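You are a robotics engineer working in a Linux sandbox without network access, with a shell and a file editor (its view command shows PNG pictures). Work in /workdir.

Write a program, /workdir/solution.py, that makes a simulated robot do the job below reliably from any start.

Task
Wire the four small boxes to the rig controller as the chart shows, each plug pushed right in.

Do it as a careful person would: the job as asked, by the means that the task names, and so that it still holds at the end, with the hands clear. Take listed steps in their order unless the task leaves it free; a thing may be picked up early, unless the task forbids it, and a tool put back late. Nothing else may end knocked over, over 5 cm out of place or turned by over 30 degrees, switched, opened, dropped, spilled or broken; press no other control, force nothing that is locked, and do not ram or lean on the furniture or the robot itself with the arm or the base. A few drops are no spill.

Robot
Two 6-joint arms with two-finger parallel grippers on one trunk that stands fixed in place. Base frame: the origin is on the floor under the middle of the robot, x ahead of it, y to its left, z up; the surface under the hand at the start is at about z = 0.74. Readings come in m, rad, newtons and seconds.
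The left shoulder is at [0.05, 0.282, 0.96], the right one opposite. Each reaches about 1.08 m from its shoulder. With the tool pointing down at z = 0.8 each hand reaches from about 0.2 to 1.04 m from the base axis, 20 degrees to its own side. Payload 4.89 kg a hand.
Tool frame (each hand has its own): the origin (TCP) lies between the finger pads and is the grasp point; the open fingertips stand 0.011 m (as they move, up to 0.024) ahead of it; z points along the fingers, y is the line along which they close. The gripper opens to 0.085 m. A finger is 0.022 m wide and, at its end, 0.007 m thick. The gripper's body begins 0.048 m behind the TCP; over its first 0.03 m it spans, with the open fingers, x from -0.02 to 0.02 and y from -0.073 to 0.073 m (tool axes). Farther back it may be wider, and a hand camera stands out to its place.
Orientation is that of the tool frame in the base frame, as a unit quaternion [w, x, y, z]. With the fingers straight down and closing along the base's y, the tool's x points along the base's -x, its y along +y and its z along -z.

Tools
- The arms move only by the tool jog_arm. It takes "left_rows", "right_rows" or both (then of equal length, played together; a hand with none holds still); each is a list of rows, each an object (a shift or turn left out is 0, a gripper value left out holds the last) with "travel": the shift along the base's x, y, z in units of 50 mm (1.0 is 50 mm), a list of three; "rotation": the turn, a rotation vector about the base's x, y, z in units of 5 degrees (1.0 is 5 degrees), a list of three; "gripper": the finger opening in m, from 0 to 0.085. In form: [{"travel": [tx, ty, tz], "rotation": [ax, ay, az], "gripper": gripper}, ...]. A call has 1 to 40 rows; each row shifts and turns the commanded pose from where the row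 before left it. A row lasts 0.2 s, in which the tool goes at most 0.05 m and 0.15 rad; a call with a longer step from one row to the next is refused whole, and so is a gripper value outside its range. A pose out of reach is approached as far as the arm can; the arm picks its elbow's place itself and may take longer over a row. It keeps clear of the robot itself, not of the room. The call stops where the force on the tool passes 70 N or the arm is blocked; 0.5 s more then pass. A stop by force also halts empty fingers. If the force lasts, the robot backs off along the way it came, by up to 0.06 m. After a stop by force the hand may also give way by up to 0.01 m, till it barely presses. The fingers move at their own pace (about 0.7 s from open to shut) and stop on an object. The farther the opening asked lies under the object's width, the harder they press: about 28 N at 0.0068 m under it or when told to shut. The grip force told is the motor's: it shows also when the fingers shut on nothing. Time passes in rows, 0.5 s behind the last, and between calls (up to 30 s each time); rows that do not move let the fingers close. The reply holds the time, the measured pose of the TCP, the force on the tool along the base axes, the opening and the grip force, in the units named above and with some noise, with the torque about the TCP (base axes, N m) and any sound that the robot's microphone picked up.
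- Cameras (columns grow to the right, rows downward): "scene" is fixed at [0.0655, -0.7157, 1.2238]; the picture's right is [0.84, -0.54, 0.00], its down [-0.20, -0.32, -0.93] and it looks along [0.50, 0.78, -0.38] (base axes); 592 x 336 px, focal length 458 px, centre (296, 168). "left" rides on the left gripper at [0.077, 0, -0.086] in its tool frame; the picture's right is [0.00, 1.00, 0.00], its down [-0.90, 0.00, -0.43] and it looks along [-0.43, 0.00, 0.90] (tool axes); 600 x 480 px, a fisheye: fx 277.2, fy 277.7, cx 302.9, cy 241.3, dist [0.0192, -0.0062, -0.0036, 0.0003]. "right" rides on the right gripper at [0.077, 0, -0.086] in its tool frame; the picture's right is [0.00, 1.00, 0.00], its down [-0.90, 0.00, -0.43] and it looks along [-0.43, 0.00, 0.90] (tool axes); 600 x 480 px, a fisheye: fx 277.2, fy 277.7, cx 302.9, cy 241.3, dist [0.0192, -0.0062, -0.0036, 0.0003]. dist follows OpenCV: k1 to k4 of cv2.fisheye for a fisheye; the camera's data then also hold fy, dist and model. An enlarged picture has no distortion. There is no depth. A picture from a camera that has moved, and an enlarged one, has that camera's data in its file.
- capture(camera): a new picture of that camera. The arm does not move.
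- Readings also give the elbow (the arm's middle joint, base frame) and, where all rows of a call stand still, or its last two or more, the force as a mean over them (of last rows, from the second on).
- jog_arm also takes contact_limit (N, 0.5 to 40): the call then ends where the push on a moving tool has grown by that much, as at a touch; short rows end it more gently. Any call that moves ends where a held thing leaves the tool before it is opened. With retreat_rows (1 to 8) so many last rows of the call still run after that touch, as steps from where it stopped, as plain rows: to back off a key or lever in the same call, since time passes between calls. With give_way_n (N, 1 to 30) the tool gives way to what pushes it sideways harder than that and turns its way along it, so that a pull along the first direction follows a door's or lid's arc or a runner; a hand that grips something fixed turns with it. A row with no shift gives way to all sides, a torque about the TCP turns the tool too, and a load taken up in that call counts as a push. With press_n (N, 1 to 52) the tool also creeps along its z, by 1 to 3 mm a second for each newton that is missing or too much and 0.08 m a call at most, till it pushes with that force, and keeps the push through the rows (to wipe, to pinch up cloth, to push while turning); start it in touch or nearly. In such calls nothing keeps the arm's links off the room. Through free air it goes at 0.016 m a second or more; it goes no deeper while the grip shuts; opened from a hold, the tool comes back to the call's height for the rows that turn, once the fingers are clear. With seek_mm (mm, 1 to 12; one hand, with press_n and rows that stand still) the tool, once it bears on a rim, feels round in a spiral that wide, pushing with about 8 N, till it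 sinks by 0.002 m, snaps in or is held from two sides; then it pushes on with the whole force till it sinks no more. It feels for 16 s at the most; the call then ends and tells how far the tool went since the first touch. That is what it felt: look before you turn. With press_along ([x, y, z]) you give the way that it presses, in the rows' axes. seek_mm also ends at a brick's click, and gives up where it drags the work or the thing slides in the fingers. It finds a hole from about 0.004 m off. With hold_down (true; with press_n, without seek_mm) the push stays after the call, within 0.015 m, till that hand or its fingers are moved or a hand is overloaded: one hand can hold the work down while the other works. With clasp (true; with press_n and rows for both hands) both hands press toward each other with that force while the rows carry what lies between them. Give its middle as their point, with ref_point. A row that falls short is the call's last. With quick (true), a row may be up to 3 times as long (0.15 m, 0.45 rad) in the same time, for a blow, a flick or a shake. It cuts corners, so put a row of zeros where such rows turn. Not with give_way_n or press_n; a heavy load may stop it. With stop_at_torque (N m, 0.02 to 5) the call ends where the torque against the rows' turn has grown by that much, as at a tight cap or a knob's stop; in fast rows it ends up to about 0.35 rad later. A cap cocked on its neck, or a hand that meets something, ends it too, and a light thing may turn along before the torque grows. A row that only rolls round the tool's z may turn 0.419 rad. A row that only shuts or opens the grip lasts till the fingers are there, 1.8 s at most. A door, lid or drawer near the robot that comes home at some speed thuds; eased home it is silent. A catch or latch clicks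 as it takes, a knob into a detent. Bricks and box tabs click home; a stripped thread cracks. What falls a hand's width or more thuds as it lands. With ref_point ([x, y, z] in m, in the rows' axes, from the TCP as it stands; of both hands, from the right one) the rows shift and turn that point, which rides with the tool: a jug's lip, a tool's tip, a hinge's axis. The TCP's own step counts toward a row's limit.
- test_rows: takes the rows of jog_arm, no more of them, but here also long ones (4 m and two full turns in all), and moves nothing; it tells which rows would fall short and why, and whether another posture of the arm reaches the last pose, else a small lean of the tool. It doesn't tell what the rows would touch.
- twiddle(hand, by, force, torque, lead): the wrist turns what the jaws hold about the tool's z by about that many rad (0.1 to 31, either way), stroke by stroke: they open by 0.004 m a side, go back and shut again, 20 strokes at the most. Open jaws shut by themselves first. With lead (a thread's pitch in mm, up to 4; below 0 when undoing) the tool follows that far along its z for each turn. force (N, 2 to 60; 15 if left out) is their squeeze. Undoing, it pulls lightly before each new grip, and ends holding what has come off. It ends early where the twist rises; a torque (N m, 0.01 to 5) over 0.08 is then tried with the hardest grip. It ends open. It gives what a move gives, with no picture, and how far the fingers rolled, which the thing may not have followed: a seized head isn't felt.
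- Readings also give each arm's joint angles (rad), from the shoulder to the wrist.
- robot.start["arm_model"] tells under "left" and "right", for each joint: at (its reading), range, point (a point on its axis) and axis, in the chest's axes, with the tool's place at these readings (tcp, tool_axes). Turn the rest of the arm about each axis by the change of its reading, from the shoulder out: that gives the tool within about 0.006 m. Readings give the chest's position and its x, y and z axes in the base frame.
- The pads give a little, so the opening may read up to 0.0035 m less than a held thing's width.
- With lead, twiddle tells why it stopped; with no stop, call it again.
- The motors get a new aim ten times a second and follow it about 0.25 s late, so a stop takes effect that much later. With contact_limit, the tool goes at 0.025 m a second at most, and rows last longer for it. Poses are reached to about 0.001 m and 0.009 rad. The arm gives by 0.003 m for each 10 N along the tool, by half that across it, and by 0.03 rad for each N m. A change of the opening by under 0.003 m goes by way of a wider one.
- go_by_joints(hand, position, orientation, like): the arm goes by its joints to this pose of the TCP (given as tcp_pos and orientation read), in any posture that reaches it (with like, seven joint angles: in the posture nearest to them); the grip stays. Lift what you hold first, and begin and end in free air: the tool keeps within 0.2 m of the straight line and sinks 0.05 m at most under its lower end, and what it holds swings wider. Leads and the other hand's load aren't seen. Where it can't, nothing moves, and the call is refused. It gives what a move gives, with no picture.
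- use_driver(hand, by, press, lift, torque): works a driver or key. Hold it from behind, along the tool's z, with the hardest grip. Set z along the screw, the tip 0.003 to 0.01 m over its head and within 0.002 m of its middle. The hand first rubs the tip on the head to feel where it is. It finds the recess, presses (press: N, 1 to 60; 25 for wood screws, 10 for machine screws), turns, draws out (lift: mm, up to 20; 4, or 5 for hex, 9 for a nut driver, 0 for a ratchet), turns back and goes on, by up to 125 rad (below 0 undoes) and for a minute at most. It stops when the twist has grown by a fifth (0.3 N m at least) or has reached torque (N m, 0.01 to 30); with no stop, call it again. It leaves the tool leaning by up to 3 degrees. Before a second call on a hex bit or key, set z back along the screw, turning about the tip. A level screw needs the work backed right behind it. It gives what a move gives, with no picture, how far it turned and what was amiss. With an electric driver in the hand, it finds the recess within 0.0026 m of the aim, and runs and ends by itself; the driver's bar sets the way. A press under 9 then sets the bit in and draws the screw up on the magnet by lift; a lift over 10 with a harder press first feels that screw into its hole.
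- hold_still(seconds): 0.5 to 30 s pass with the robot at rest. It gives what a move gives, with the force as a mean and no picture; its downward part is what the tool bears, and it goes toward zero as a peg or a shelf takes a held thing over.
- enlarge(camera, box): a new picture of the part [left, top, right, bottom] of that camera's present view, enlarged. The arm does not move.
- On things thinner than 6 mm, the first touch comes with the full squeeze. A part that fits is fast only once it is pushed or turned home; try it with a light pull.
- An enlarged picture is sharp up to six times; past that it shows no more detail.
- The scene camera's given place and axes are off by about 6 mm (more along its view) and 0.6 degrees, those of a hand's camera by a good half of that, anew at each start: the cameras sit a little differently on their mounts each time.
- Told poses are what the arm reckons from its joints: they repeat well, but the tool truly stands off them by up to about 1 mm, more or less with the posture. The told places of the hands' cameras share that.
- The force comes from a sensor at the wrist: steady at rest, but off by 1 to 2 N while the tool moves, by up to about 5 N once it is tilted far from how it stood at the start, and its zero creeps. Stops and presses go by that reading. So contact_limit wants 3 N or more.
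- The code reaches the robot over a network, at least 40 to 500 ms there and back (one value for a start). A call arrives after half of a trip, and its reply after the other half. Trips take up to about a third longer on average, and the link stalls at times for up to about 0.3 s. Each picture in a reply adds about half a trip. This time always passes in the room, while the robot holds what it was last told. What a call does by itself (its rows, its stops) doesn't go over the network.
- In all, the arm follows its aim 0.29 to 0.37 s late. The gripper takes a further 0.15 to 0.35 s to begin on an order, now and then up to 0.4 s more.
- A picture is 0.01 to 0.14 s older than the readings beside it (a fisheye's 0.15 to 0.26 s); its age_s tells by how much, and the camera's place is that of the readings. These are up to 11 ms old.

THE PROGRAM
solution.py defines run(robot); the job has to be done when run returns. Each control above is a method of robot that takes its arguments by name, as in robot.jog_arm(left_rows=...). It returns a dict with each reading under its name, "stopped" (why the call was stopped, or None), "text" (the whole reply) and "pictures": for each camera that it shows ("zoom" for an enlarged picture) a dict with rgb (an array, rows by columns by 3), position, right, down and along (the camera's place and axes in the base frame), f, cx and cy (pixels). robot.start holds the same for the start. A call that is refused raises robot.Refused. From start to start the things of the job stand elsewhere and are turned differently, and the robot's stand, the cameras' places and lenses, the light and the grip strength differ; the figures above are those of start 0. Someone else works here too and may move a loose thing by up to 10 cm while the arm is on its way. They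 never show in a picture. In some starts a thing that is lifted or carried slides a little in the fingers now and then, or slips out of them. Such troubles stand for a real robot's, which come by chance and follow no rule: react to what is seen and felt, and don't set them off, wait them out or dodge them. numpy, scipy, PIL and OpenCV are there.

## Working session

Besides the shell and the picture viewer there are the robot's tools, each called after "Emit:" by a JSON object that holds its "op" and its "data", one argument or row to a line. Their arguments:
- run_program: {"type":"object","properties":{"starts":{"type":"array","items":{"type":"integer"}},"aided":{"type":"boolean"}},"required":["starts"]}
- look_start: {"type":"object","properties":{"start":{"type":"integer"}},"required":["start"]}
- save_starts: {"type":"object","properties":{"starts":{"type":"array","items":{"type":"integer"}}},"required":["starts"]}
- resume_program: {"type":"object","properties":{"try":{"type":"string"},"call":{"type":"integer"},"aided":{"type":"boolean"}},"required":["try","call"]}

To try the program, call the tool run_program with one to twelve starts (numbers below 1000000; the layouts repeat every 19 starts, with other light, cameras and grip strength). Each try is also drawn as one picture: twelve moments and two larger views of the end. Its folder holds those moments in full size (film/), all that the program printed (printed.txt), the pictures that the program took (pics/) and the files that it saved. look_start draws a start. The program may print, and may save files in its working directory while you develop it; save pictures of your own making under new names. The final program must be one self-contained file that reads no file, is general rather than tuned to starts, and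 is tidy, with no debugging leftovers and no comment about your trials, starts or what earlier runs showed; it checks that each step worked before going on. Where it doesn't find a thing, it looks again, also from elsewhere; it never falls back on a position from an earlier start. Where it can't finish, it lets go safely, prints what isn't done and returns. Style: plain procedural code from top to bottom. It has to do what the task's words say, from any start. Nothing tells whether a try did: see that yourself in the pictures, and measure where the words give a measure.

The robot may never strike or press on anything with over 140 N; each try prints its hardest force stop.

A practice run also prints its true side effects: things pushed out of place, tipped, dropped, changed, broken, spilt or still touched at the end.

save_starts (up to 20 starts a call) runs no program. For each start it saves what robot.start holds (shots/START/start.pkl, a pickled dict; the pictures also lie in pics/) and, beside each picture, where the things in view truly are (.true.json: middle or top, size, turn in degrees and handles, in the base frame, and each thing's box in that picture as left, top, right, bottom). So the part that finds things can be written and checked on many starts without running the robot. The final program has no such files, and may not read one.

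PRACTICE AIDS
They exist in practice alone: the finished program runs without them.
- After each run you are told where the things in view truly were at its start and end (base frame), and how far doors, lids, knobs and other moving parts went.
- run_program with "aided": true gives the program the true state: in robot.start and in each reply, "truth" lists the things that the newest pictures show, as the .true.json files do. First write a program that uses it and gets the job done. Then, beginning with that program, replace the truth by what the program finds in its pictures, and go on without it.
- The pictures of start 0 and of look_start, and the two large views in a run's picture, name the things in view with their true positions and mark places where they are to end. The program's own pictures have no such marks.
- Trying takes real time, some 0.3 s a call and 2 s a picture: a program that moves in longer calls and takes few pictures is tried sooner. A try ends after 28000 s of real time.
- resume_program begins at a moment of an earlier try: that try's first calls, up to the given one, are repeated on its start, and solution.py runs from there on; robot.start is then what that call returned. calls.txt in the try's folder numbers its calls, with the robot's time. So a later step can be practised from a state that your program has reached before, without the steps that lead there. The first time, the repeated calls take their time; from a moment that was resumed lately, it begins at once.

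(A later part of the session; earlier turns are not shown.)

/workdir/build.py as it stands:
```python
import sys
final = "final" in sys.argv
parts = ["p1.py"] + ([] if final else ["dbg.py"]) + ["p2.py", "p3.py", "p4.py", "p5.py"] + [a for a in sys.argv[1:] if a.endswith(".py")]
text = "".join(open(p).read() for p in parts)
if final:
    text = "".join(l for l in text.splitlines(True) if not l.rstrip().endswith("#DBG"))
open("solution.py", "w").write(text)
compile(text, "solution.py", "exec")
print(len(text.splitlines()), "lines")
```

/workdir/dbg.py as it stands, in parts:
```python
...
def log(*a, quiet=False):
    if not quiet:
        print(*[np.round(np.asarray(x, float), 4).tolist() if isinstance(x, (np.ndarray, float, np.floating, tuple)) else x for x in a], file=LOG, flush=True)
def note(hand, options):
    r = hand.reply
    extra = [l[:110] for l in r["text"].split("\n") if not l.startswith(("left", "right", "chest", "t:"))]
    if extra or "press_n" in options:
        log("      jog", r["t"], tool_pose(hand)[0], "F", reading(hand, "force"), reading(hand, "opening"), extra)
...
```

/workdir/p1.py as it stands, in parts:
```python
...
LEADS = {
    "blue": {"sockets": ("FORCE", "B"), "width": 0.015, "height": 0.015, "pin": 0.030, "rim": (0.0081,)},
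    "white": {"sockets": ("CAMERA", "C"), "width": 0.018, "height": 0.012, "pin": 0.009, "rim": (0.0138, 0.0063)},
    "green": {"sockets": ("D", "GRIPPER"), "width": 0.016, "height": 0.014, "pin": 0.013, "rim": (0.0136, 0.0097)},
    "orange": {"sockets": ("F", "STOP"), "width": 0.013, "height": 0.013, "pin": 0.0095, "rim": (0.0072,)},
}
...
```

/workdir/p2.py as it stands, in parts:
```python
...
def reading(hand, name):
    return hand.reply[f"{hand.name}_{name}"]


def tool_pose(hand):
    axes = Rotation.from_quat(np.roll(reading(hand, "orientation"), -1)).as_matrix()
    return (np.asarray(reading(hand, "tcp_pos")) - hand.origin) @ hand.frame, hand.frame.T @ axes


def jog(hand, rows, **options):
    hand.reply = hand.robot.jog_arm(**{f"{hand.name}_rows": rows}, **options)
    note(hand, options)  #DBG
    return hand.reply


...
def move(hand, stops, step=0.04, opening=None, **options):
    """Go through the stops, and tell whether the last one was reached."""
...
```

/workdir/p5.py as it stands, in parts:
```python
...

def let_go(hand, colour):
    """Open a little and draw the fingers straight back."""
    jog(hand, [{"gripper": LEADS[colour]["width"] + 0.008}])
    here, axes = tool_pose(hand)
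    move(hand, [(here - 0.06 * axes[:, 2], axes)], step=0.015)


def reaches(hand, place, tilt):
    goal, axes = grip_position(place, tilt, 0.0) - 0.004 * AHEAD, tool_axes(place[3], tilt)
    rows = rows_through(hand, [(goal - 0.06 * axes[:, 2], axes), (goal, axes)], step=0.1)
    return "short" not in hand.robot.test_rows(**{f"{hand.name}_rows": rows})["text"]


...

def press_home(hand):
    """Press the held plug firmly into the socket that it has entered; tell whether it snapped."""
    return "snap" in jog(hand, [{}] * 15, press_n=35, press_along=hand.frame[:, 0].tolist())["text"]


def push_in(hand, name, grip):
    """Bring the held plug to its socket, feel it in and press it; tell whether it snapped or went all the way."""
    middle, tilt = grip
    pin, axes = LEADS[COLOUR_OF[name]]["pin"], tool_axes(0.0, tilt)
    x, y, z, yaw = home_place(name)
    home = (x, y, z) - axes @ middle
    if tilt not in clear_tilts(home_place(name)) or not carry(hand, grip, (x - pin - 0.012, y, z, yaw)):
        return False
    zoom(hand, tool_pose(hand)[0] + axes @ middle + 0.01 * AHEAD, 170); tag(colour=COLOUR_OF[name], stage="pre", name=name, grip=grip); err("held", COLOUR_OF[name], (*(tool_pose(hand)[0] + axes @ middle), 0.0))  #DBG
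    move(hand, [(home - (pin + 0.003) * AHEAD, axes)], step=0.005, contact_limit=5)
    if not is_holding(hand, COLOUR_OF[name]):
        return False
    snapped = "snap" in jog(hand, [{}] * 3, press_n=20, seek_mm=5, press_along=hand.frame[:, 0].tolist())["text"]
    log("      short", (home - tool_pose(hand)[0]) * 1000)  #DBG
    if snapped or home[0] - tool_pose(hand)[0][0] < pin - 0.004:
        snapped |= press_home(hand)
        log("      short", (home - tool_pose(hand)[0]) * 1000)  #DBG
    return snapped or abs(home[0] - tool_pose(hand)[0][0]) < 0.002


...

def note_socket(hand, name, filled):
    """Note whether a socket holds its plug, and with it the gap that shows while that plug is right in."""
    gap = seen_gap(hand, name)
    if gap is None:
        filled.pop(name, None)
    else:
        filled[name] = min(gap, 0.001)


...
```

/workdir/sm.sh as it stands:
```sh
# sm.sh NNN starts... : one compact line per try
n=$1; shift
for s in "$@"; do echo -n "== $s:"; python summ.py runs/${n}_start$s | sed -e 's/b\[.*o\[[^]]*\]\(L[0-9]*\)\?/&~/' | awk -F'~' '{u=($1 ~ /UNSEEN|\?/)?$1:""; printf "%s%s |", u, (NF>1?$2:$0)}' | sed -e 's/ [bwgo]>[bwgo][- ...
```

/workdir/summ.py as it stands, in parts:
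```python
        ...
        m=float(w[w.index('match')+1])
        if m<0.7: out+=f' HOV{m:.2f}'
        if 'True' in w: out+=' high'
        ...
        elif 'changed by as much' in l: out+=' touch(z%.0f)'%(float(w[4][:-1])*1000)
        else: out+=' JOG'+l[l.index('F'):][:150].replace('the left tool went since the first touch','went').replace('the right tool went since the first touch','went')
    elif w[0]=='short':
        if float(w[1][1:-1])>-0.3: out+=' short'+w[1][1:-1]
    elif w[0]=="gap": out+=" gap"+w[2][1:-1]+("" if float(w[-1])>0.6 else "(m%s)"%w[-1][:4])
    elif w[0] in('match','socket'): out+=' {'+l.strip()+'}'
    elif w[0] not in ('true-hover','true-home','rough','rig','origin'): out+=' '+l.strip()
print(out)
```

Emit:
{"op": "run_program", "data": {
  "starts": [38,42,52,53,54,55,56,44,43,50,49,51],
  "aided": true
}}

```text
start 38: the program ran to its end; ended at 505 s after 310 calls; force stops 0; side effects: none; picture: runs/012_start38/film.png
truly, at the start (base frame, m): blue lead middle [0.334, 0.149, 0.743]; blue plug middle [0.393, 0.248, 0.747], turned -52.0 degrees; blue plug middle [0.445, 0.182, 0.747], turned -52.0 degrees; white lead middle [0.305, 0.072, 0.744]; white plug middle [0.404, 0.114, 0.746], turned -89.0 degrees; white plug middle [0.403, 0.03, 0.746], turned -92.0 degrees; green lead middle [0.388, -0.026, 0.743]; green plug middle [0.484, -0.061, 0.747], turned -94.0 degrees; green plug middle [0.49, 0.023, 0.747], turned -94.0 degrees; orange lead middle [0.369, -0.135, 0.743]; orange plug middle [0.427, -0.224, 0.746], turned -123.0 degrees; orange plug middle [0.473, -0.154, 0.746], turned -123.0 degrees; wiring chart middle [0.782, 0.079, 0.873], turned -96.0 degrees; diffuser ring middle [0.448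, -0.4, 0.746], turned -90.0 degrees; sensor barrel middle [0.448, -0.48, 0.761], turned -90.0 degrees; sensor leaflet middle [0.667, -0.6, 0.873], turned -90.0 degrees
truly, at the end (base frame, m): blue lead middle [0.42, 0.172, 0.767]; blue plug middle [0.517, 0.27, 0.78], turned -90.0 degrees; blue plug middle [0.517, 0.075, 0.78], turned -90.0 degrees; white lead middle [0.415, 0.115, 0.764]; white plug middle [0.506, 0.193, 0.781], turned -90.0 degrees; white plug middle [0.506, 0.035, 0.781], turned -90.0 degrees; green lead middle [0.415, -0.093, 0.766]; green plug middle [0.508, -0.163, 0.78], turned -90.0 degrees; green plug middle [0.508, -0.005, 0.781], turned -90.0 degrees; orange lead middle [0.415, -0.163, 0.763]; orange plug middle [0.507, -0.24, 0.78], turned -90.0 degrees; orange plug middle [0.507, -0.085, 0.78], turned -90.0 degrees; sensor barrel middle [0.448, -0.48, 0.761], turned -90.0 degrees; blue light board middle [0.342, -0.45, 0.76], turned -90.0 degrees; green light board middle [0.342, -0.402, 0.76], turned -90.0 degrees; red light board middle [0.342, -0.498, 0.76], turned -90.0 degrees
Done: all eight plugs are right in.

start 42: the program ran to its end; ended at 559 s after 310 calls; force stops 0; side effects: none; picture: runs/012_start42/film.png
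truly, at the start (base frame, m): blue lead middle [0.271, 0.312, 0.743]; blue plug middle [0.386, 0.302, 0.747], turned -116.0 degrees; blue plug middle [0.349, 0.227, 0.747], turned -116.0 degrees; white lead middle [0.347, 0.072, 0.743]; white plug middle [0.412, 0.156, 0.746], turned -61.0 degrees; white plug middle [0.452, 0.082, 0.746], turned -61.0 degrees; green lead middle [0.377, -0.038, 0.743]; green plug middle [0.483, -0.058, 0.747], turned -78.0 degrees; green plug middle [0.465, 0.024, 0.747], turned -78.0 degrees; orange lead middle [0.378, -0.191, 0.743]; orange plug middle [0.479, -0.225, 0.746], turned -85.0 degrees; orange plug middle [0.472, -0.141, 0.746], turned -85.0 degrees; wiring chart middle [0.777, 0.025, 0.873], turned -99.0 degrees; diffuser ring middle [0.448, -0.35, 0.746], turned -90.0 degrees; door lever middle [0.972, 0.611, 1.021], turned to -0.0 degrees (shut 0.0, open 40.0); green light board middle [0.342, -0.352, 0.76], turned -90.0 degrees
truly, at the end (base frame, m): blue lead middle [0.421, 0.222, 0.765]; blue plug middle [0.517, 0.32, 0.78], turned -90.0 degrees; blue plug middle [0.517, 0.125, 0.78], turned -90.0 degrees; white lead middle [0.416, 0.164, 0.761]; white plug middle [0.506, 0.243, 0.78], turned -90.0 degrees; white plug middle [0.506, 0.085, 0.78], turned -90.0 degrees; green lead middle [0.416, -0.034, 0.762]; green plug middle [0.509, -0.113, 0.78], turned -90.0 degrees; green plug middle [0.509, 0.045, 0.78], turned -90.0 degrees; orange lead middle [0.415, -0.113, 0.764]; orange plug middle [0.507, -0.19, 0.78], turned -90.0 degrees; orange plug middle [0.507, -0.035, 0.78], turned -90.0 degrees; sensor barrel middle [0.448, -0.43, 0.761], turned -90.0 degrees; red light board middle [0.342, -0.448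, 0.76], turned -90.0 degrees; blue light board middle [0.342, -0.4, 0.76], turned -90.0 degrees; green light board middle [0.342, -0.352, 0.76], turned -90.0 degrees
truly, parts that move: door lever turns from 0 (shut) to 40 (open) degrees: -0 at the start, -0 to -0 on the way, -0 at the end
Done: all eight plugs are right in.

start 52: the program ran to its end; ended at 548 s after 327 calls; force stops 0; side effects: none; picture: runs/012_start52/film.png
truly, at the start (base frame, m): blue lead middle [0.369, 0.192, 0.743]; blue plug middle [0.48, 0.225, 0.747], turned -94.0 degrees; blue plug middle [0.474, 0.142, 0.747], turned -94.0 degrees; white lead middle [0.421, -0.01, 0.743]; white plug middle [0.503, 0.057, 0.746], turned -73.0 degrees; white plug middle [0.527, -0.023, 0.746], turned -75.0 degrees; green lead middle [0.438, -0.121, 0.744]; green plug middle [0.541, -0.151, 0.747], turned -83.0 degrees; green plug middle [0.533, -0.067, 0.747], turned -85.0 degrees; orange lead middle [0.46, -0.166, 0.743]; orange plug middle [0.564, -0.189, 0.746], turned -78.0 degrees; orange plug middle [0.549, -0.106, 0.746], turned -79.0 degrees; diffuser ring middle [0.548, -0.45, 0.746], turned -90.0 degrees; sensor barrel middle [0.548, -0.53, 0.761], turned -90.0 degrees; green light board middle [0.443, -0.452, 0.76], turned -90.0 degrees; wiring chart middle [0.871, -0.141, 0.873], turned -104.0 degrees
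truly, at the end (base frame, m): blue lead middle [0.52, 0.122, 0.766]; blue plug middle [0.617, 0.22, 0.78], turned -90.0 degrees; blue plug middle [0.617, 0.025, 0.78], turned -90.0 degrees; white lead middle [0.516, 0.065, 0.762]; white plug middle [0.606, 0.143, 0.78], turned -90.0 degrees; white plug middle [0.606, -0.014, 0.78], turned -90.0 degrees; green lead middle [0.515, -0.134, 0.764]; green plug middle [0.609, -0.213, 0.78], turned -90.0 degrees; green plug middle [0.609, -0.055, 0.78], turned -90.0 degrees; orange lead middle [0.515, -0.212, 0.762]; orange plug middle [0.607, -0.29, 0.78], turned -90.0 degrees; orange plug middle [0.607, -0.135, 0.78], turned -90.0 degrees; green light board middle [0.443, -0.452, 0.76], turned -90.0 degrees; blue light board middle [0.443, -0.5, 0.76], turned -90.0 degrees; red light board middle [0.443, -0.548, 0.76], turned -90.0 degrees; sensor barrel middle [0.548, -0.53, 0.761], turned -90.0 degrees
Done: all eight plugs are right in.

start 53: the program ran to its end; ended at 738 s after 357 calls; force stops 0; side effects: none; picture: runs/012_start53/film.png
truly, at the start (base frame, m): blue lead middle [0.304, 0.14, 0.744]; blue plug middle [0.412, 0.179, 0.747], turned -93.0 degrees; blue plug middle [0.412, 0.094, 0.747], turned -91.0 degrees; white lead middle [0.36, 0.198, 0.743]; white plug middle [0.465, 0.216, 0.746], turned -104.0 degrees; white plug middle [0.445, 0.134, 0.746], turned -103.0 degrees; green lead middle [0.363, -0.036, 0.743]; green plug middle [0.455, -0.092, 0.747], turned -98.0 degrees; green plug middle [0.468, -0.009, 0.747], turned -99.0 degrees; orange lead middle [0.262, -0.088, 0.743]; orange plug middle [0.347, -0.153, 0.746], turned -104.0 degrees; orange plug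 middle [0.367, -0.071, 0.747], turned -105.0 degrees; door lever middle [0.972, 0.561, 1.021], turned to -0.0 degrees (shut 0.0, open 40.0); wiring chart middle [0.764, 0.004, 0.873], turned -96.0 degrees; diffuser ring middle [0.448, -0.4, 0.746], turned -90.0 degrees; green light board middle [0.342, -0.402, 0.76], turned -90.0 degrees
truly, at the end (base frame, m): blue lead middle [0.421, 0.173, 0.763]; blue plug middle [0.517, 0.27, 0.78], turned -90.0 degrees; blue plug middle [0.517, 0.075, 0.78], turned -90.0 degrees; white lead middle [0.414, 0.116, 0.768]; white plug middle [0.506, 0.193, 0.781], turned -90.0 degrees; white plug middle [0.505, 0.036, 0.781], turned -93.0 degrees; green lead middle [0.415, -0.084, 0.765]; green plug middle [0.508, -0.163, 0.781], turned -90.0 degrees; green plug middle [0.508, -0.005, 0.781], turned -90.0 degrees; orange lead middle [0.414, -0.163, 0.767]; orange plug middle [0.507, -0.24, 0.781], turned -90.0 degrees; orange plug middle [0.506, -0.085, 0.781], turned -90.0 degrees; sensor barrel middle [0.448, -0.48, 0.761], turned -90.0 degrees; blue light board middle [0.342, -0.45, 0.76], turned -90.0 degrees; green light board middle [0.342, -0.402, 0.76], turned -90.0 degrees; red light board middle [0.342, -0.498, 0.76], turned -90.0 degrees
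truly, parts that move: door lever turns from 0 (shut) to 40 (open) degrees: -0 at the start, -0 to -0 on the way, -0 at the end
Done: all eight plugs are right in.

start 54: the program ran to its end; ended at 616 s after 327 calls; force stops 0; side effects: none; picture: runs/012_start54/film.png
truly, at the start (base frame, m): blue lead middle [0.237, 0.165, 0.741]; blue plug middle [0.34, 0.217, 0.747], turned -84.0 degrees; blue plug middle [0.349, 0.133, 0.748], turned -84.0 degrees; white lead middle [0.352, 0.147, 0.743]; white plug middle [0.454, 0.202, 0.746], turned -101.0 degrees; white plug middle [0.438, 0.12, 0.746], turned -101.0 degrees; green lead middle [0.377, -0.099, 0.743]; green plug middle [0.48, -0.129, 0.747], turned -83.0 degrees; green plug middle [0.47, -0.045, 0.747], turned -83.0 degrees; orange lead middle [0.253, -0.079, 0.742]; orange plug middle [0.359, -0.094, 0.747], turned -75.0 degrees; orange plug middle [0.337, -0.013, 0.746], turned -75.0 degrees; wiring chart middle [0.8, 0.019, 0.873], turned -86.0 degrees
truly, at the end (base frame, m): blue lead middle [0.42, 0.222, 0.766]; blue plug middle [0.517, 0.32, 0.78], turned -90.0 degrees; blue plug middle [0.517, 0.125, 0.78], turned -90.0 degrees; white lead middle [0.419, 0.146, 0.764]; white plug middle [0.506, 0.243, 0.78], turned -90.0 degrees; white plug middle [0.506, 0.085, 0.781], turned -91.0 degrees; green lead middle [0.415, -0.034, 0.764]; green plug middle [0.508, -0.113, 0.78], turned -90.0 degrees; green plug middle [0.508, 0.045, 0.78], turned -90.0 degrees; orange lead middle [0.414, -0.113, 0.767]; orange plug middle [0.506, -0.19, 0.781], turned -90.0 degrees; orange plug middle [0.506, -0.035, 0.781], turned -90.0 degrees; sensor barrel middle [0.448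, -0.43, 0.761], turned -90.0 degrees; red light board middle [0.342, -0.448, 0.76], turned -90.0 degrees; blue light board middle [0.342, -0.4, 0.76], turned -90.0 degrees; green light board middle [0.342, -0.352, 0.76], turned -90.0 degrees
Done: all eight plugs are right in.

start 55: the program ran to its end; ended at 557 s after 310 calls; force stops 0; side effects: none; picture: runs/012_start55/film.png
truly, at the start (base frame, m): blue lead middle [0.341, 0.206, 0.743]; blue plug middle [0.416, 0.294, 0.747], turned -62.0 degrees; blue plug middle [0.456, 0.221, 0.747], turned -62.0 degrees; white lead middle [0.374, 0.09, 0.743]; white plug middle [0.477, 0.117, 0.746], turned -99.0 degrees; white plug middle [0.465, 0.034, 0.746], turned -99.0 degrees; green lead middle [0.308, 0.046, 0.744]; green plug middle [0.403, -0.005, 0.747], turned -95.0 degrees; green plug middle [0.411, 0.078, 0.747], turned -95.0 degrees; orange lead middle [0.249, -0.093, 0.742]; orange plug middle [0.338, -0.151, 0.746], turned -100.0 degrees; orange plug middle [0.352, -0.068, 0.746], turned -100.0 degrees; sensor leaflet middle [0.667, -0.6, 0.873], turned -90.0 degrees; wiring chart middle [0.807, 0.001, 0.873], turned -96.0 degrees; diffuser ring middle [0.448, -0.4, 0.746], turned -90.0 degrees; sensor barrel middle [0.448, -0.48, 0.761], turned -90.0 degrees
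truly, at the end (base frame, m): blue lead middle [0.42, 0.173, 0.767]; blue plug middle [0.517, 0.27, 0.78], turned -90.0 degrees; blue plug middle [0.517, 0.075, 0.78], turned -90.0 degrees; white lead middle [0.415, 0.115, 0.765]; white plug middle [0.506, 0.193, 0.781], turned -90.0 degrees; white plug middle [0.506, 0.035, 0.781], turned -91.0 degrees; green lead middle [0.415, -0.084, 0.766]; green plug middle [0.508, -0.163, 0.78], turned -90.0 degrees; green plug middle [0.508, -0.005, 0.78], turned -90.0 degrees; orange lead middle [0.415, -0.162, 0.764]; orange plug middle [0.507, -0.24, 0.78], turned -90.0 degrees; orange plug middle [0.506, -0.085, 0.781], turned -90.0 degrees; sensor barrel middle [0.448, -0.48, 0.761], turned -90.0 degrees; blue light board middle [0.343, -0.45, 0.76], turned -90.0 degrees; green light board middle [0.343, -0.402, 0.76], turned -90.0 degrees; red light board middle [0.343, -0.498, 0.76], turned -90.0 degrees
Done: all eight plugs are right in.

start 56: the program ran to its end; ended at 539 s after 311 calls; force stops 0; side effects: none; picture: runs/012_start56/film.png
truly, at the start (base frame, m): blue lead middle [0.416, 0.256, 0.743]; blue plug middle [0.525, 0.295, 0.747], turned -92.0 degrees; blue plug middle [0.522, 0.211, 0.747], turned -92.0 degrees; white lead middle [0.36, 0.105, 0.743]; white plug middle [0.459, 0.144, 0.746], turned -92.0 degrees; white plug middle [0.456, 0.06, 0.746], turned -92.0 degrees; green lead middle [0.442, 0.04, 0.745]; green plug middle [0.501, 0.011, 0.747], turned -120.0 degrees; green plug middle [0.542, 0.084, 0.747], turned -120.0 degrees; orange lead middle [0.382, -0.215, 0.743]; orange plug middle [0.467, -0.279, 0.746], turned -104.0 degrees; orange plug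 middle [0.487, -0.198, 0.746], turned -104.0 degrees; wiring chart middle [0.861, -0.088, 0.873], turned -90.0 degrees; diffuser ring middle [0.498, -0.4, 0.746], turned -90.0 degrees; green light board middle [0.392, -0.402, 0.76], turned -90.0 degrees; sensor barrel middle [0.498, -0.48, 0.761], turned -90.0 degrees
truly, at the end (base frame, m): blue lead middle [0.47, 0.172, 0.767]; blue plug middle [0.567, 0.27, 0.78], turned -90.0 degrees; blue plug middle [0.567, 0.075, 0.78], turned -90.0 degrees; white lead middle [0.465, 0.115, 0.764]; white plug middle [0.556, 0.193, 0.781], turned -89.0 degrees; white plug middle [0.556, 0.035, 0.781], turned -91.0 degrees; green lead middle [0.483, -0.113, 0.769]; green plug middle [0.558, -0.163, 0.781], turned -91.0 degrees; green plug middle [0.558, -0.005, 0.781], turned -89.0 degrees; orange lead middle [0.468, -0.146, 0.768]; orange plug middle [0.557, -0.24, 0.781], turned -90.0 degrees; orange plug middle [0.556, -0.085, 0.781], turned -90.0 degrees; blue light board middle [0.392, -0.45, 0.76], turned -90.0 degrees; green light board middle [0.392, -0.402, 0.76], turned -90.0 degrees; red light board middle [0.392, -0.498, 0.76], turned -90.0 degrees; sensor barrel middle [0.498, -0.48, 0.761], turned -90.0 degrees
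Done: all eight plugs are right in.

start 44: the program ran to its end; ended at 662 s after 332 calls; force stops 0; side effects: none; picture: runs/012_start44/film.png
truly, at the start (base frame, m): blue lead middle [0.299, 0.297, 0.743]; blue plug middle [0.396, 0.36, 0.747], turned -78.0 degrees; blue plug middle [0.414, 0.278, 0.747], turned -78.0 degrees; white lead middle [0.325, 0.18, 0.743]; white plug middle [0.43, 0.163, 0.746], turned -123.0 degrees; white plug middle [0.385, 0.092, 0.746], turned -123.0 degrees; green lead middle [0.262, -0.046, 0.743]; green plug middle [0.367, -0.066, 0.747], turned -78.0 degrees; green plug middle [0.35, 0.016, 0.747], turned -78.0 degrees; orange lead middle [0.299, -0.182, 0.743]; orange plug middle [0.4, -0.216, 0.746], turned -85.0 degrees; orange plug middle [0.393, -0.132, 0.746], turned -85.0 degrees; wiring chart middle [0.767, 0.108, 0.873], turned -93.0 degrees; diffuser ring middle [0.398, -0.35, 0.746], turned -90.0 degrees; door lever middle [0.922, 0.611, 1.021], turned to -0.0 degrees (shut 0.0, open 40.0); sensor barrel middle [0.398, -0.43, 0.761], turned -90.0 degrees
truly, at the end (base frame, m): blue lead middle [0.37, 0.222, 0.766]; blue plug middle [0.467, 0.32, 0.78], turned -90.0 degrees; blue plug middle [0.467, 0.125, 0.78], turned -90.0 degrees; white lead middle [0.366, 0.164, 0.764]; white plug middle [0.456, 0.243, 0.781], turned -90.0 degrees; white plug middle [0.456, 0.085, 0.78], turned -90.0 degrees; green lead middle [0.365, -0.034, 0.764]; green plug middle [0.458, -0.113, 0.78], turned -90.0 degrees; green plug middle [0.458, 0.045, 0.78], turned -90.0 degrees; orange lead middle [0.364, -0.113, 0.766]; orange plug middle [0.457, -0.19, 0.78], turned -90.0 degrees; orange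 plug middle [0.456, -0.035, 0.781], turned -90.0 degrees; sensor barrel middle [0.398, -0.43, 0.761], turned -90.0 degrees; red light board middle [0.292, -0.448, 0.76], turned -90.0 degrees; sensor leaflet middle [0.617, -0.55, 0.873], turned -90.0 degrees; diffuser ring middle [0.398, -0.35, 0.746], turned -90.0 degrees
truly, parts that move: door lever turns from 0 (shut) to 40 (open) degrees: -0 at the start, -0 to -0 on the way, -0 at the end
Done: all eight plugs are right in.

start 43: the program ran to its end; ended at 593 s after 327 calls; force stops 0; side effects: none; picture: runs/012_start43/film.png
truly, at the start (base frame, m): blue lead middle [0.287, 0.239, 0.743]; blue plug middle [0.353, 0.335, 0.747], turned -56.0 degrees; blue plug middle [0.4, 0.265, 0.747], turned -56.0 degrees; white lead middle [0.31, 0.032, 0.743]; white plug middle [0.404, 0.081, 0.746], turned -86.0 degrees; white plug middle [0.41, -0.003, 0.746], turned -86.0 degrees; green lead middle [0.282, -0.006, 0.744]; green plug middle [0.383, -0.048, 0.747], turned -88.0 degrees; green plug middle [0.379, 0.037, 0.747], turned -90.0 degrees; orange lead middle [0.261, -0.155, 0.743]; orange plug middle [0.366, -0.178, 0.746], turned -79.0 degrees; orange plug middle [0.35, -0.096, 0.746], turned -79.0 degrees; wiring chart middle [0.723, 0.074, 0.873], turned -85.0 degrees; door lever middle [0.922, 0.611, 1.021], turned to -0.0 degrees (shut 0.0, open 40.0); diffuser ring middle [0.398, -0.35, 0.746], turned -90.0 degrees
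truly, at the end (base frame, m): blue lead middle [0.371, 0.222, 0.764]; blue plug middle [0.467, 0.32, 0.78], turned -90.0 degrees; blue plug middle [0.467, 0.125, 0.78], turned -90.0 degrees; white lead middle [0.365, 0.164, 0.766]; white plug middle [0.456, 0.243, 0.78], turned -89.0 degrees; white plug middle [0.456, 0.085, 0.781], turned -90.0 degrees; green lead middle [0.365, -0.034, 0.765]; green plug middle [0.458, -0.113, 0.781], turned -90.0 degrees; green plug middle [0.458, 0.045, 0.781], turned -90.0 degrees; orange lead middle [0.364, -0.113, 0.768]; orange plug middle [0.456, -0.19, 0.781], turned -90.0 degrees; orange plug middle [0.456, -0.035, 0.781], turned -90.0 degrees; sensor barrel middle [0.398, -0.43, 0.761], turned -90.0 degrees; red light board middle [0.292, -0.448, 0.76], turned -90.0 degrees; sensor leaflet middle [0.617, -0.55, 0.873], turned -90.0 degrees; diffuser ring middle [0.398, -0.35, 0.746], turned -90.0 degrees
truly, parts that move: door lever turns from 0 (shut) to 40 (open) degrees: -0 at the start, -0 to -0 on the way, -0 at the end
Done: all eight plugs are right in.

start 50: the program ran to its end; ended at 616 s after 362 calls; force stops 0; side effects: none; picture: runs/012_start50/film.png
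truly, at the start (base frame, m): blue lead middle [0.297, 0.234, 0.742]; blue plug middle [0.399, 0.289, 0.747], turned -83.0 degrees; blue plug middle [0.41, 0.205, 0.748], turned -83.0 degrees; white lead middle [0.409, 0.208, 0.743]; white plug middle [0.506, 0.27, 0.746], turned -99.0 degrees; white plug middle [0.494, 0.187, 0.746], turned -99.0 degrees; green lead middle [0.397, 0.043, 0.743]; green plug middle [0.496, 0.0, 0.747], turned -90.0 degrees; green plug middle [0.496, 0.084, 0.747], turned -91.0 degrees; orange lead middle [0.359, -0.026, 0.744]; orange plug middle [0.465, -0.039, 0.746], turned -73.0 degrees; orange plug middle [0.441, 0.042, 0.747], turned -74.0 degrees; wiring chart middle [0.809, 0.174, 0.873], turned -89.0 degrees; diffuser ring middle [0.498, -0.3, 0.746], turned -90.0 degrees; green light board middle [0.392, -0.302, 0.76], turned -90.0 degrees; sensor barrel middle [0.498, -0.38, 0.761], turned -90.0 degrees
truly, at the end (base frame, m): blue lead middle [0.471, 0.273, 0.765]; blue plug middle [0.567, 0.37, 0.78], turned -90.0 degrees; blue plug middle [0.567, 0.175, 0.78], turned -90.0 degrees; white lead middle [0.471, 0.194, 0.762]; white plug middle [0.556, 0.293, 0.78], turned -90.0 degrees; white plug middle [0.557, 0.135, 0.78], turned -90.0 degrees; green lead middle [0.466, 0.016, 0.762]; green plug middle [0.559, -0.063, 0.78], turned -90.0 degrees; green plug middle [0.559, 0.095, 0.78], turned -90.0 degrees; orange lead middle [0.465, -0.062, 0.764]; orange plug middle [0.557, -0.14, 0.78], turned -90.0 degrees; orange plug middle [0.557, 0.015, 0.78], turned -90.0 degrees; red light board middle [0.392, -0.398, 0.76], turned -90.0 degrees; camera module middle [0.383, -0.475, 0.751], turned -85.0 degrees; blue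 light board middle [0.392, -0.35, 0.76], turned -90.0 degrees; sensor barrel middle [0.498, -0.38, 0.761], turned -90.0 degrees
Done: all eight plugs are right in.

start 49: the program ran to its end; ended at 563 s after 327 calls; force stops 1, the hardest at 70 N; side effects: none; picture: runs/012_start49/film.png
truly, at the start (base frame, m): blue lead middle [0.356, 0.15, 0.743]; blue plug middle [0.472, 0.157, 0.747], turned -108.0 degrees; blue plug middle [0.446, 0.077, 0.747], turned -108.0 degrees; white lead middle [0.308, 0.001, 0.743]; white plug middle [0.413, 0.015, 0.746], turned -105.0 degrees; white plug middle [0.391, -0.066, 0.746], turned -105.0 degrees; green lead middle [0.313, -0.136, 0.743]; green plug middle [0.396, -0.204, 0.747], turned -106.0 degrees; green plug middle [0.419, -0.123, 0.747], turned -106.0 degrees; orange lead middle [0.299, -0.362, 0.743]; orange plug middle [0.403, -0.338, 0.746], turned -53.0 degrees; orange plug middle [0.353, -0.271, 0.746], turned -53.0 degrees; diffuser ring middle [0.448, -0.5, 0.746], turned -90.0 degrees; sensor barrel middle [0.448, -0.58, 0.761], turned -90.0 degrees; green light board middle [0.343, -0.502, 0.76], turned -90.0 degrees; wiring chart middle [0.83, -0.123, 0.873], turned -91.0 degrees
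truly, at the end (base frame, m): blue lead middle [0.421, 0.073, 0.764]; blue plug middle [0.517, 0.17, 0.78], turned -90.0 degrees; blue plug middle [0.517, -0.025, 0.78], turned -90.0 degrees; white lead middle [0.415, 0.014, 0.767]; white plug middle [0.506, 0.093, 0.781], turned -89.0 degrees; white plug middle [0.506, -0.065, 0.781], turned -90.0 degrees; green lead middle [0.415, -0.183, 0.764]; green plug middle [0.509, -0.263, 0.78], turned -90.0 degrees; green plug middle [0.508, -0.105, 0.781], turned -90.0 degrees; orange lead middle [0.414, -0.262, 0.767]; orange plug middle [0.507, -0.34, 0.781], turned -90.0 degrees; orange plug middle [0.506, -0.185, 0.781], turned -90.0 degrees; green light board middle [0.343, -0.502, 0.76], turned -90.0 degrees; diffuser ring middle [0.448, -0.5, 0.746], turned -90.0 degrees; blue light board middle [0.343, -0.55, 0.76], turned -90.0 degrees; sensor barrel middle [0.448, -0.58, 0.761], turned -90.0 degrees
Done: all eight plugs are right in.

start 51: the program ran to its end; ended at 510 s after 311 calls; force stops 1, the hardest at 70 N; side effects: none; picture: runs/012_start51/film.png
truly, at the start (base frame, m): blue lead middle [0.35, 0.308, 0.743]; blue plug middle [0.464, 0.292, 0.747], turned -119.0 degrees; blue plug middle [0.423, 0.219, 0.747], turned -119.0 degrees; white lead middle [0.317, 0.116, 0.743]; white plug middle [0.423, 0.107, 0.746], turned -118.0 degrees; white plug middle [0.383, 0.033, 0.746], turned -118.0 degrees; green lead middle [0.381, -0.062, 0.743]; green plug middle [0.488, -0.071, 0.747], turned -71.0 degrees; green plug middle [0.462, 0.009, 0.747], turned -71.0 degrees; orange lead middle [0.366, -0.215, 0.743]; orange plug middle [0.463, -0.26, 0.746], turned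 -92.0 degrees; orange plug middle [0.465, -0.176, 0.746], turned -92.0 degrees; diffuser ring middle [0.448, -0.4, 0.746], turned -90.0 degrees; green light board middle [0.342, -0.402, 0.76], turned -90.0 degrees; sensor barrel middle [0.448, -0.48, 0.761], turned -90.0 degrees; door lever middle [0.972, 0.561, 1.021], turned to -0.0 degrees (shut 0.0, open 40.0)
truly, at the end (base frame, m): blue lead middle [0.42, 0.172, 0.765]; blue plug middle [0.517, 0.27, 0.78], turned -90.0 degrees; blue plug middle [0.517, 0.075, 0.78], turned -90.0 degrees; white lead middle [0.416, 0.114, 0.762]; white plug middle [0.506, 0.193, 0.78], turned -90.0 degrees; white plug middle [0.506, 0.035, 0.78], turned -90.0 degrees; green lead middle [0.416, -0.084, 0.762]; green plug middle [0.509, -0.163, 0.78], turned -90.0 degrees; green plug middle [0.509, -0.005, 0.78], turned -90.0 degrees; orange lead middle [0.415, -0.163, 0.764]; orange plug middle [0.507, -0.24, 0.78], turned -90.0 degrees; orange plug middle [0.507, -0.085, 0.78], turned -90.0 degrees; sensor barrel middle [0.448, -0.48, 0.761], turned -90.0 degrees; blue light board middle [0.342, -0.45, 0.76], turned -90.0 degrees; green light board middle [0.342, -0.402, 0.76], turned -90.0 degrees; red light board middle [0.342, -0.498, 0.76], turned -90.0 degrees
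truly, parts that move: door lever turns from 0 (shut) to 40 (open) degrees: -0 at the start, -0 to -0 on the way, -0 at the end
Done: all eight plugs are right in.
```

```bash
cd /workdir
for s in 49 51; do grep -B6 -A3 "70 N\|passed" runs/012_start$s/log.txt | cut -c1-330 | head -24; echo; done; grep -h "jog" runs/012_start*/log.txt | grep -v "went since\|changed by" | awk '{print $7,$8,$9,$10}' | tr -d '[],' | awk '{print int($1/5)*5}' | sort -n | uniq -c
```

```text
      shut [-0.1354, -0.1163, 0.0258] 0.0161 36.3 [0.3, -0.4, 0.8]
      true-held [0.2, -0.0, 0.2] 0.0 tilt 90 thick 15
      jog 144.7 [-0.0228, -0.1785, 0.0599] F [-1.6, -0.6, -0.2] 0.0161 ['the right tool went since the first touch: [0.0089, -0.0002, 0.0011]', 'heard: snap', 'stopped in row 3 (right hand): it sank and bears again, or is held from two sides; the commanded pose is now t']
      short [-0.8192, 0.5424, -1.1129]
      jog 148.4 [-0.0211, -0.1781, 0.0591] F [-35.6, -3.1, 6.0] 0.0161 []
      short [-2.5194, 0.1432, -0.3129]
      jog 152.6 [-0.012, -0.1777, 0.0923] F [0.0, -0.4, 0.0] 0.024 ['stops so far: 1, the hardest at 70 N', 'stopped in row 5 (right hand): the force on the tool passed its limit at 70 N (the readings are from after the']
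      jog 155.2 [0.0428, -0.1794, 0.1644] F [-0.4, 0.0, 0.4] 0.024 ['stops so far: 1, the hardest at 70 N']
   gap GRIPPER [-0.25, 0.0] match 0.735
      true-home [1.0, -0.5, 0.7] 0.0 tilt 90 thick 14
      jog 159.4 [-0.0604, 0.0002, 0.4141] F [0.1, -0.5, 0.0] 0.024 ['stops so far: 1, the hardest at 70 N']
survey 2 161.8 b[(-62,245,-15),(-88,164,-20)]L304 w[(-169,78,-15),(-130,16,-5)]L315 g[(-98,-47,35),'in']L313 o[(-171,-189,35),(-120,-255,35)]L308
   cross orange 7 over green 57 1 [0.0, 1.0]
   plan 3999 cost 1.6894
MOVE green 0 [-0.156, -0.068, 0.007, 1.0036]
      jog 167.1 [-0.1016, 0.5352, 0.2806] F [0.2, 0.4, -0.4] 0.0259 ['stops so far: 1, the hardest at 70 N']
      jog 170.8 [-0.109, -0.0557, 0.086] F [0.3, -0.5, 0.8] 0.0259 ['stops so far: 1, the hardest at 70 N']
   hover green [-0.0953, -0.0463, 0.007, 0.5934] match 0.7754 clutter False tilt 6.0
      true-hover [0.5, -0.4, 0.7] -2.0 tilt 90 thick 14
      jog 173.1 [-0.1068, -0.0532, 0.081] F [0.0, -0.7, 0.5] 0.0259 ['stops so far: 1, the hardest at 70 N']
      jog 176.2 [-0.1023, -0.0505, 0.0256] F [0.2, -0.5, 0.7] 0.0259 ['stops so far: 1, the hardest at 70 N']
      jog 177.5 [-0.1023, -0.0505, 0.0256] F [0.0, -0.1, 0.5] 0.0161 ['stops so far: 1, the hardest at 70 N']
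      shut [-0.1023, -0.0505, 0.0256] 0.0161 36.0 [0.0, -0.1, 0.5]
      jog 185.3 [-0.1599, -0.0754, 0.0259] F [0.3, -0.3, 0.3] 0.0161 ['stops so far: 1, the hardest at 70 N']

      shut [-0.0668, -0.0131, 0.0258] 0.016 23.8 [-0.8, 1.1, 0.6]
      true-held [-0.2, -0.4, -0.3] 1.0 tilt 90 thick 14
      jog 178.4 [-0.0231, -0.0189, 0.0602] F [-2.5, -0.4, 0.6] 0.016 ['the right tool went since the first touch: [0.0097, 0.0004, 0.001]', 'heard: snap', 'stopped in row 3 (right hand): it sank and bears again, or is held from two sides; the commanded pose is now t']
      short [-0.9791, -1.1326, -1.3978]
      jog 182.2 [-0.0137, -0.0186, 0.0584] F [-35.8, -2.9, 1.8] 0.016 []
      short [-10.38, -1.4016, 0.4022]
      jog 185.3 [-0.0115, -0.0199, 0.0822] F [-1.3, 0.3, 0.2] 0.0242 ['stops so far: 1, the hardest at 70 N', 'stopped in row 5 (right hand): the force on the tool passed its limit at 70 N (the readings are from after the']
      jog 187.0 [0.0415, -0.0198, 0.1642] F [-1.3, -0.1, 0.9] 0.0242 ['stops so far: 1, the hardest at 70 N']
   gap D [-0.75, 0.0] match 0.745
      true-home [0.5, 1.3, 0.0] 0.0 tilt 90 thick 14
      jog 190.8 [-0.06, -0.0002, 0.4153] F [-0.4, -0.9, 0.3] 0.0242 ['stops so far: 1, the hardest at 70 N']
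survey 3 193.0 b[(-68,281,-30),(-108,207,-30)]L306 w[(-98,90,-25),(-137,14,-30)]L313 g['in','in']L312 o[(-116,-225,-5),(-62,-279,0)]L309
   plan 51 cost 0.9058
MOVE white 1 in
      jog 199.6 [-0.1041, -0.4631, 0.2796] F [-1.0, 0.0, 1.6] 0.0242 ['stops so far: 1, the hardest at 70 N']
      jog 203.9 [-0.1503, 0.0215, 0.0851] F [0.7, 0.1, 0.1] 0.0285 ['stops so far: 1, the hardest at 70 N']
   hover white [-0.1398, 0.0175, 0.006, -0.5236] match 0.5761 clutter False tilt 6.0
      true-hover [0.1, 0.2, -0.3] 2.0 tilt 90 thick 12
      jog 206.1 [-0.1518, 0.0242, 0.0808] F [0.6, 0.2, -0.2] 0.0285 ['stops so far: 1, the hardest at 70 N']
      jog 209.1 [-0.1474, 0.0217, 0.025] F [0.4, 0.1, -0.6] 0.0285 ['stops so far: 1, the hardest at 70 N']
      jog 210.4 [-0.1473, 0.0217, 0.0254] F [0.4, 0.2, 0.8] 0.0179 ['stops so far: 1, the hardest at 70 N']
      shut [-0.1473, 0.0217, 0.0254] 0.0179 23.5 [0.4, 0.2, 0.8]
      jog 218.8 [-0.0454, 0.0202, 0.059] F [0.8, 0.2, -0.1] 0.0179 ['stops so far: 1, the hardest at 70 N']
      true-held [0.2, -0.4, -0.1] 0.0 tilt 90 thick 12

     35 -35
     62 -30
    187 0
```

```bash
cd /workdir && sed -i "s/else: out+=' JOG'/elif l.rstrip().endswith('[]'): pass\n        else: out+=' JOG'/" summ.py && sed -i "s/if float(w\[1\]\[1:-1\])>-0.3/if float(w[1][1:-1])>0.5/" summ.py && sed -i "s/if m<0.7: out/if m<0.55: out/" summ.py && bash sm.sh 012 38 42 52 53 54 55 56 44 43 50 49 51 | cut -c1-700
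```

```text
== 38: | c1.3 g1@-58,-41 | c0.3 o0 | c0.3 o1 | c0.3 g1 | c0.3 g0 HELD [2.1, 0.9, -1.2] 0.0 tilt 91 thick 15 | c0.2 w1 | c0.1 b1 | c0.1 w0 | c0.0 b0 gap-0.75 | gap-0.75 gap-0.75 |
== 42: | c2.1 o0@-50,-238 | c1.0 w1 gap-0.75 | c1.1 w0 | c0.3 g1 | c0.4 g0 | c0.4 b1 gap-0.75 | c0.0 b0 | c0.1 o0 gap-0.75 | c0.0 o1 gap-0.75 | gap-1.0 gap-1.0 |
== 52: | c2.7 o1@-103,-249 | c1.3 b1@-197,214 | c0.2 w1 | c0.2 g1 | c0.8 w0 | c0.6 g0 | c0.0 o0 | c0.1 o1 HELD [2.6, -0.6, -0.8] 0.0 tilt 90 thick 13 | c0.1 b1 s2.6 | c0.0 b0 | gap-0.75 gap-0.75 |
== 53: | c2.4 g1@-87,-192 | c1.1 o0 | c0.9 o1 gap-1.0 | c1.0 g0 | c0.9 b0 | c0.1 w1 | c2.8 w1@-58,124 JOGF [0.1, 0.4, 1.1] 0.0 ['heard: pop'] touch(z26) gap58.5(m0.0) | c0.0 b1 s5.2 gap-0.75 | c0.1 g1 | c0.2 w1 HELD [-0.7, -0.3, 2.3] 0.0 tilt 82 thick 19 gap0.75 | c0.0 w0 | gap0.75 gap-0.75 |
== 54: | c3.0 b1@-198,-19 touch(z27) | c1.4 o1@-136,-262 touch(z27) | c0.7 g1 | c0.7 g0 | c0.0 o0 | c0.0 w1 | c0.0 w0 | c0.1 o1 | c0.1 b1 s1.06 | c0.0 b0 | gap-0.75 |
== 55: | c1.6 w0@-76,131 | c0.4 o0 gap-0.75 | c0.3 b0 s1.8 gap-1.0 | c0.4 o1 gap-1.0 | c0.3 w1 | c0.3 g0 | c0.2 b1 short1.1 | c0.2 g1 gap-0.75 | c0.1 w0 | gap-0.75 gap-0.75 gap-0.75 gap-1.0 |
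== 56: | c1.1 b1@-79,229 touch(z26) | c0.0 o0 | c0.0 o1 gap-0.75 | c0.0 g1 | c0.0 g0 | c0.0 w1 | c0.0 w0 gap0.75 | c0.1 b1 | c0.0 b0 touch(z26) s2.9 | |
== 44: | c2.3 o0@-159,-219 touch(z27) | c1.1 w0@-55,135 touch(z27) {match white [-0.0, 0.0] 0.6} | c0.0 g1 | c0.0 w1 | c0.0 g0 gap-0.75 | c0.0 b1 s1.8 |6 b[(-84,271,55),in] w[(-56,50,5),in]UNSEEN305 g[in,in] o[(-159,-221,20),(-76,-285,10)] | c0.0 b0 | c0.1 o0 gap-0.75 | c0.0 o1 HELD [2.5, 0.3, 0.2] 0.0 tilt 90 thick 13 gap-0.75 | c0.1 w0 | gap-0.75 |
== 43: | c3.5 g0@-173,17 high touch(z32) | c1.3 o0@-198,-187 | c0.3 b1 gap-1.0 | c0.0 w0 | c0.0 w1 | c0.0 b0 | c0.0 o1 gap-0.75 | c0.4 g0 gap-0.75 | c0.3 g1 | c0.4 o0 gap-0.75 | gap-1.0 gap-0.75 gap-0.75 gap-1.0 |
== 50: | c6.0 g0@-141,14 | c3.1 b1@-194,101 touch(z29) | c2.4 b0@-181,256 | c1.4 o1 | c1.1 w0 | c1.7 b1@-123,231 high | c0.4 g1 | c0.6 o0 HELD [2.5, -0.9, 1.4] 0.0 tilt 90 thick 14 gap-0.75 | c0.4 g0 HELD [3.4, -0.7, 0.6] 1.0 tilt 90 thick 14 | c0.3 w1 | c0.1 b0 s5.7 | c1.2 b1 | gap-0.75 |
== 49: | c1.1 w0@-172,80 | c0.0 g1 JOGF [0.0, -0.4, 0.0] 0.0 ['stops so far: 1, the hardest at 70 N', 'stopped in row 5 (right hand): the force on the tool passed its limit at 70 N (the  JOGF [-0.4, 0.0, 0.4] 0.0 ['stops so far: 1, the hardest at 70 N'] JOGF [0.1, -0.5, 0.0] 0.0 ['stops so far: 1, the hardest at 70 N'] | c1.7 g0@-156,-68 JOGF [0.2, 0.4, -0.4] 0.0 ['stops so far: 1, the hardest at 70 N'] JOGF [0.3, -0.5, 0.8] 0.0 ['stops so far: 1, the hardest at 70 N'] JOGF [0.0, -0.7, 0.5] 0.0 ['stops so far: 1, the hardest at 70 N'] JOGF [0.2, -0.5, 0.7] 0.0 ['stops so far: 1, the hardest at 70 N'] JOGF [0.0, -0.1, 0.5] 0.0 ['stops so far: 1, the hardest at 70 N'] JOGF [0.3, -0.3, 0.3] 0.0
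== 51: | c2.0 o0@-115,-221 touch(z27) | c0.9 g1 | c0.9 g0 JOGF [-1.3, 0.3, 0.2] 0.0 ['stops so far: 1, the hardest at 70 N', 'stopped in row 5 (right hand): the force on the tool passed its limit at 70 N (the JOGF [-1.3, -0.1, 0.9] 0.0 ['stops so far: 1, the hardest at 70 N'] gap-0.75 JOGF [-0.4, -0.9, 0.3] 0.0 ['stops so far: 1, the hardest at 70 N'] | c0.9 w1 JOGF [-1.0, 0.0, 1.6] 0.0 ['stops so far: 1, the hardest at 70 N'] JOGF [0.7, 0.1, 0.1] 0.0 ['stops so far: 1, the hardest at 70 N'] JOGF [0.6, 0.2, -0.2] 0.0 ['stops so far: 1, the hardest at 70 N'] JOGF [0.4, 0.1, -0.6] 0.0 ['stops so far: 1, the hardest at 70 N'] JOGF [0.4, 0.2, 0.8] 0.0 ['stops so far: 1, the hardest at 70 N'] JOG
```

```bash
cd /workdir && sed -i 's/if not l.startswith(("left", "right", "chest", "t:"))\]/if not l.startswith(("left", "right", "chest", "t:", "stops so far"))]/' dbg.py && for s in 38 42 52 53 54 55 56 44 43 50 49 51; do echo -n "$s grip $(grep -m1 shut runs/012_start$s/log.txt | awk '{print $6}'): "; grep "^MOVE\|short" runs/012_start$s/log.txt | tr -d '[],' | awk '$1=="MOVE"{c=substr($2,1,1);n=0} $1=="short"{n++; if(n==1)a=$2; else printf "%s%.0f>%.0f ",c,a,$2}'; echo; done; awk '/^survey 9/,/^survey 10/' runs/012_start53/log.txt | cut -c1-250; grep -n "jog_arm" runs/012_start49/calls.txt | awk '$2>140 && $2<156'
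```

```text
38 grip 38.8: o-2>-2 o-1>-2 g-0>-1 g-1>-2 w-1>-2 b-0>-1 w-1>-2 b-0>-1 
42 grip 22.6: w-2>-10 w-3>-11 g-1>-13 g-1>-10 b-2>-11 b-3>-14 o-2>-12 o-2>-12 
52 grip 30.8: w-1>-3 g-0>-2 w-1>-3 g-2>-3 o-1>-3 o0>-2 b3>-2 b-0>-2 
53 grip 40.7: o-1>-1 o-1>-2 g-1>-2 b-0>-2 w-1>-2 b5>-2 g-1>-2 w-2>-2 w-1>-1 
54 grip 44.2: g-1>-2 g-2>-3 o-1>-2 w-1>-1 w-1>-2 o-0>-1 b1>-2 b-0>-2 
55 grip 39.9: o-1>-2 b2>-2 o-2>-3 w-1>-2 g-0>-2 b1>-2 g-1>-2 w-1>-2 
56 grip 44.4: o-1>-2 o-0>-1 g-1>-1 g-2>-3 w-1>-1 w-0>-1 b-0>-2 b3>-1 
44 grip 41.4: g-1>-3 w-1>-2 g-2>-3 b2>-2 b-1>-2 o-1>-2 o-0>-2 w-1>-2 
43 grip 39.8: b-2>-3 w-1>-2 w-1>-2 b-1>-2 o-1>-1 g-0>-1 g-2>-3 o-1>-1 
50 grip 30.7: o-1>-6 w-1>-7 g-1>-5 o-1>-6 g-1>-5 w-1>-6 b6>-3 b-1>-6 
49 grip 35.8: g-1>-3 b1>-3 b2>-2 g-1>-2 o-1>-2 o-1>-2 w0>-1 w-2>-3 
51 grip 23.9: g-1>-12 g-1>-10 w-1>-11 w-1>-12 b-1>-11 b-2>-13 o-1>-12 o-1>-11 
survey 9 579.2 b['in','in']L310 w[(-44,198,20),(-22,132,25)]L308 g['in','in']L315 o['in','in']L318
   cross white 32 over blue 51 1 [0.0, 1.0]
   cross white 75 over blue 74 -1 [0.0, 1.0]
   cross orange 42 over green 62 1 [0.0, 1.0]
   plan 3 cost 0.2
MOVE white 1 in
   hover white [-0.0206, 0.1322, 0.006, 0.4712] match 0.6955 clutter False tilt 30.0
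      true-hover [-0.4, -0.1, 2.6] -0.0 tilt 82 thick 19
      shut [-0.0362, 0.124, 0.0274] 0.018 41.1 [-0.4, 0.5, 0.2]
      true-held [-0.7, -0.3, 2.3] 0.0 tilt 82 thick 19
      jog 616.4 [-0.0317, 0.02, 0.0644] F [-2.5, 0.6, 0.3] 0.018 ['the left tool went since the first touch: [0.0067, 0.0003, 0.0019]', 'heard: snap', 'stopped in row 3 (left hand): it sank and bears again, or is held from two sides; the commanded po
      short [-1.8911, -0.0389, -3.0163]
      jog 620.4 [-0.0312, 0.02, 0.0648] F [-32.4, 1.7, 6.5] 0.018 []
      short [-2.3911, -0.0402, -3.4163]
   gap C [0.75, 0.0] match 0.8153
      true-home [-0.6, 0.7, 1.6] -2.0 tilt 87 thick 15
survey 10 635.0 b['in','in']L308 w[(-44,192,35),'in']L313 g['in','in']L313 o['in','in']L316
99:99 140.4 s jog_arm
100:100 144.7 s jog_arm
101:101 148.4 s jog_arm
102:102 151.1 s jog_arm
103:103 152.6 s jog_arm
104:104 155.2 s jog_arm
```

```bash
cd /workdir && python - <<'EOF'
s=open('p5.py').read()
a=s.index('def let_go'); b=s.index('def reaches')
s=s[:a]+'''def let_go(hand, colour):
    """Open a little and draw the fingers back, away from the rig."""
    log("      before-open", tool_pose(hand)[0])  #DBG
    jog(hand, [{"gripper": LEADS[colour]["width"] + 0.008}])
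    log("      after-open", tool_pose(hand)[0], reading(hand, "force"))  #DBG
    here, axes = tool_pose(hand)
    move(hand, [(here + axes @ [0.005, 0.0, -0.004], axes), (here + axes @ [0.005, 0.0, -0.06], axes)], step=0.015)


'''+s[b:]
a=s.index('def press_home'); b=s.index('def push_in')
s=s[:a]+'''def press_home(hand, force):
    """Press the held plug into the socket that it has entered, then ease off; tell whether it snapped."""
    ahead = hand.frame[:, 0].tolist()
    return any(["snap" in jog(hand, [{}] * rows, press_n=push, press_along=ahead)["text"] for rows, push in ((14, force), (7, 3))])


'''+s[b:]
s=s.replace("snapped |= press_home(hand)",'snapped |= press_home(hand, min(reading(hand, "grasp_force"), 35) if snapped else 35)')
s=s.replace("                    press_home(hand)\n","                    press_home(hand, 35)\n")
s=s.replace('''def note_socket(hand, name, filled):
    """Note whether a socket holds its plug, and with it the gap that shows while that plug is right in."""''','''def note_socket(hand, name, filled, most):
    """Note whether a socket holds its plug, and with it the gap, up to a limit, that shows with the plug right in."""''')
s=s.replace("min(gap, 0.001)","min(gap, most)").replace("        note_socket(hand, name, filled)\n\n\n# ---","        note_socket(hand, name, filled, 0.0)\n\n\n# ---").replace("                    note_socket(hand, name, filled)","                    note_socket(hand, name, filled, 0.001)")
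open('p5.py','w').write(s)
s=open('summ.py').read()
s=s.replace("'rough','rig','origin'","'rough','rig','origin','before-open','after-open'")
open('summ.py','w').write(s)
EOF
python build.py; grep -n "note_socket" p5.py
```

```text
941 lines
157:def note_socket(hand, name, filled, most):
184:        note_socket(hand, name, filled, 0.0)
209:                    note_socket(hand, name, filled, 0.001)
```

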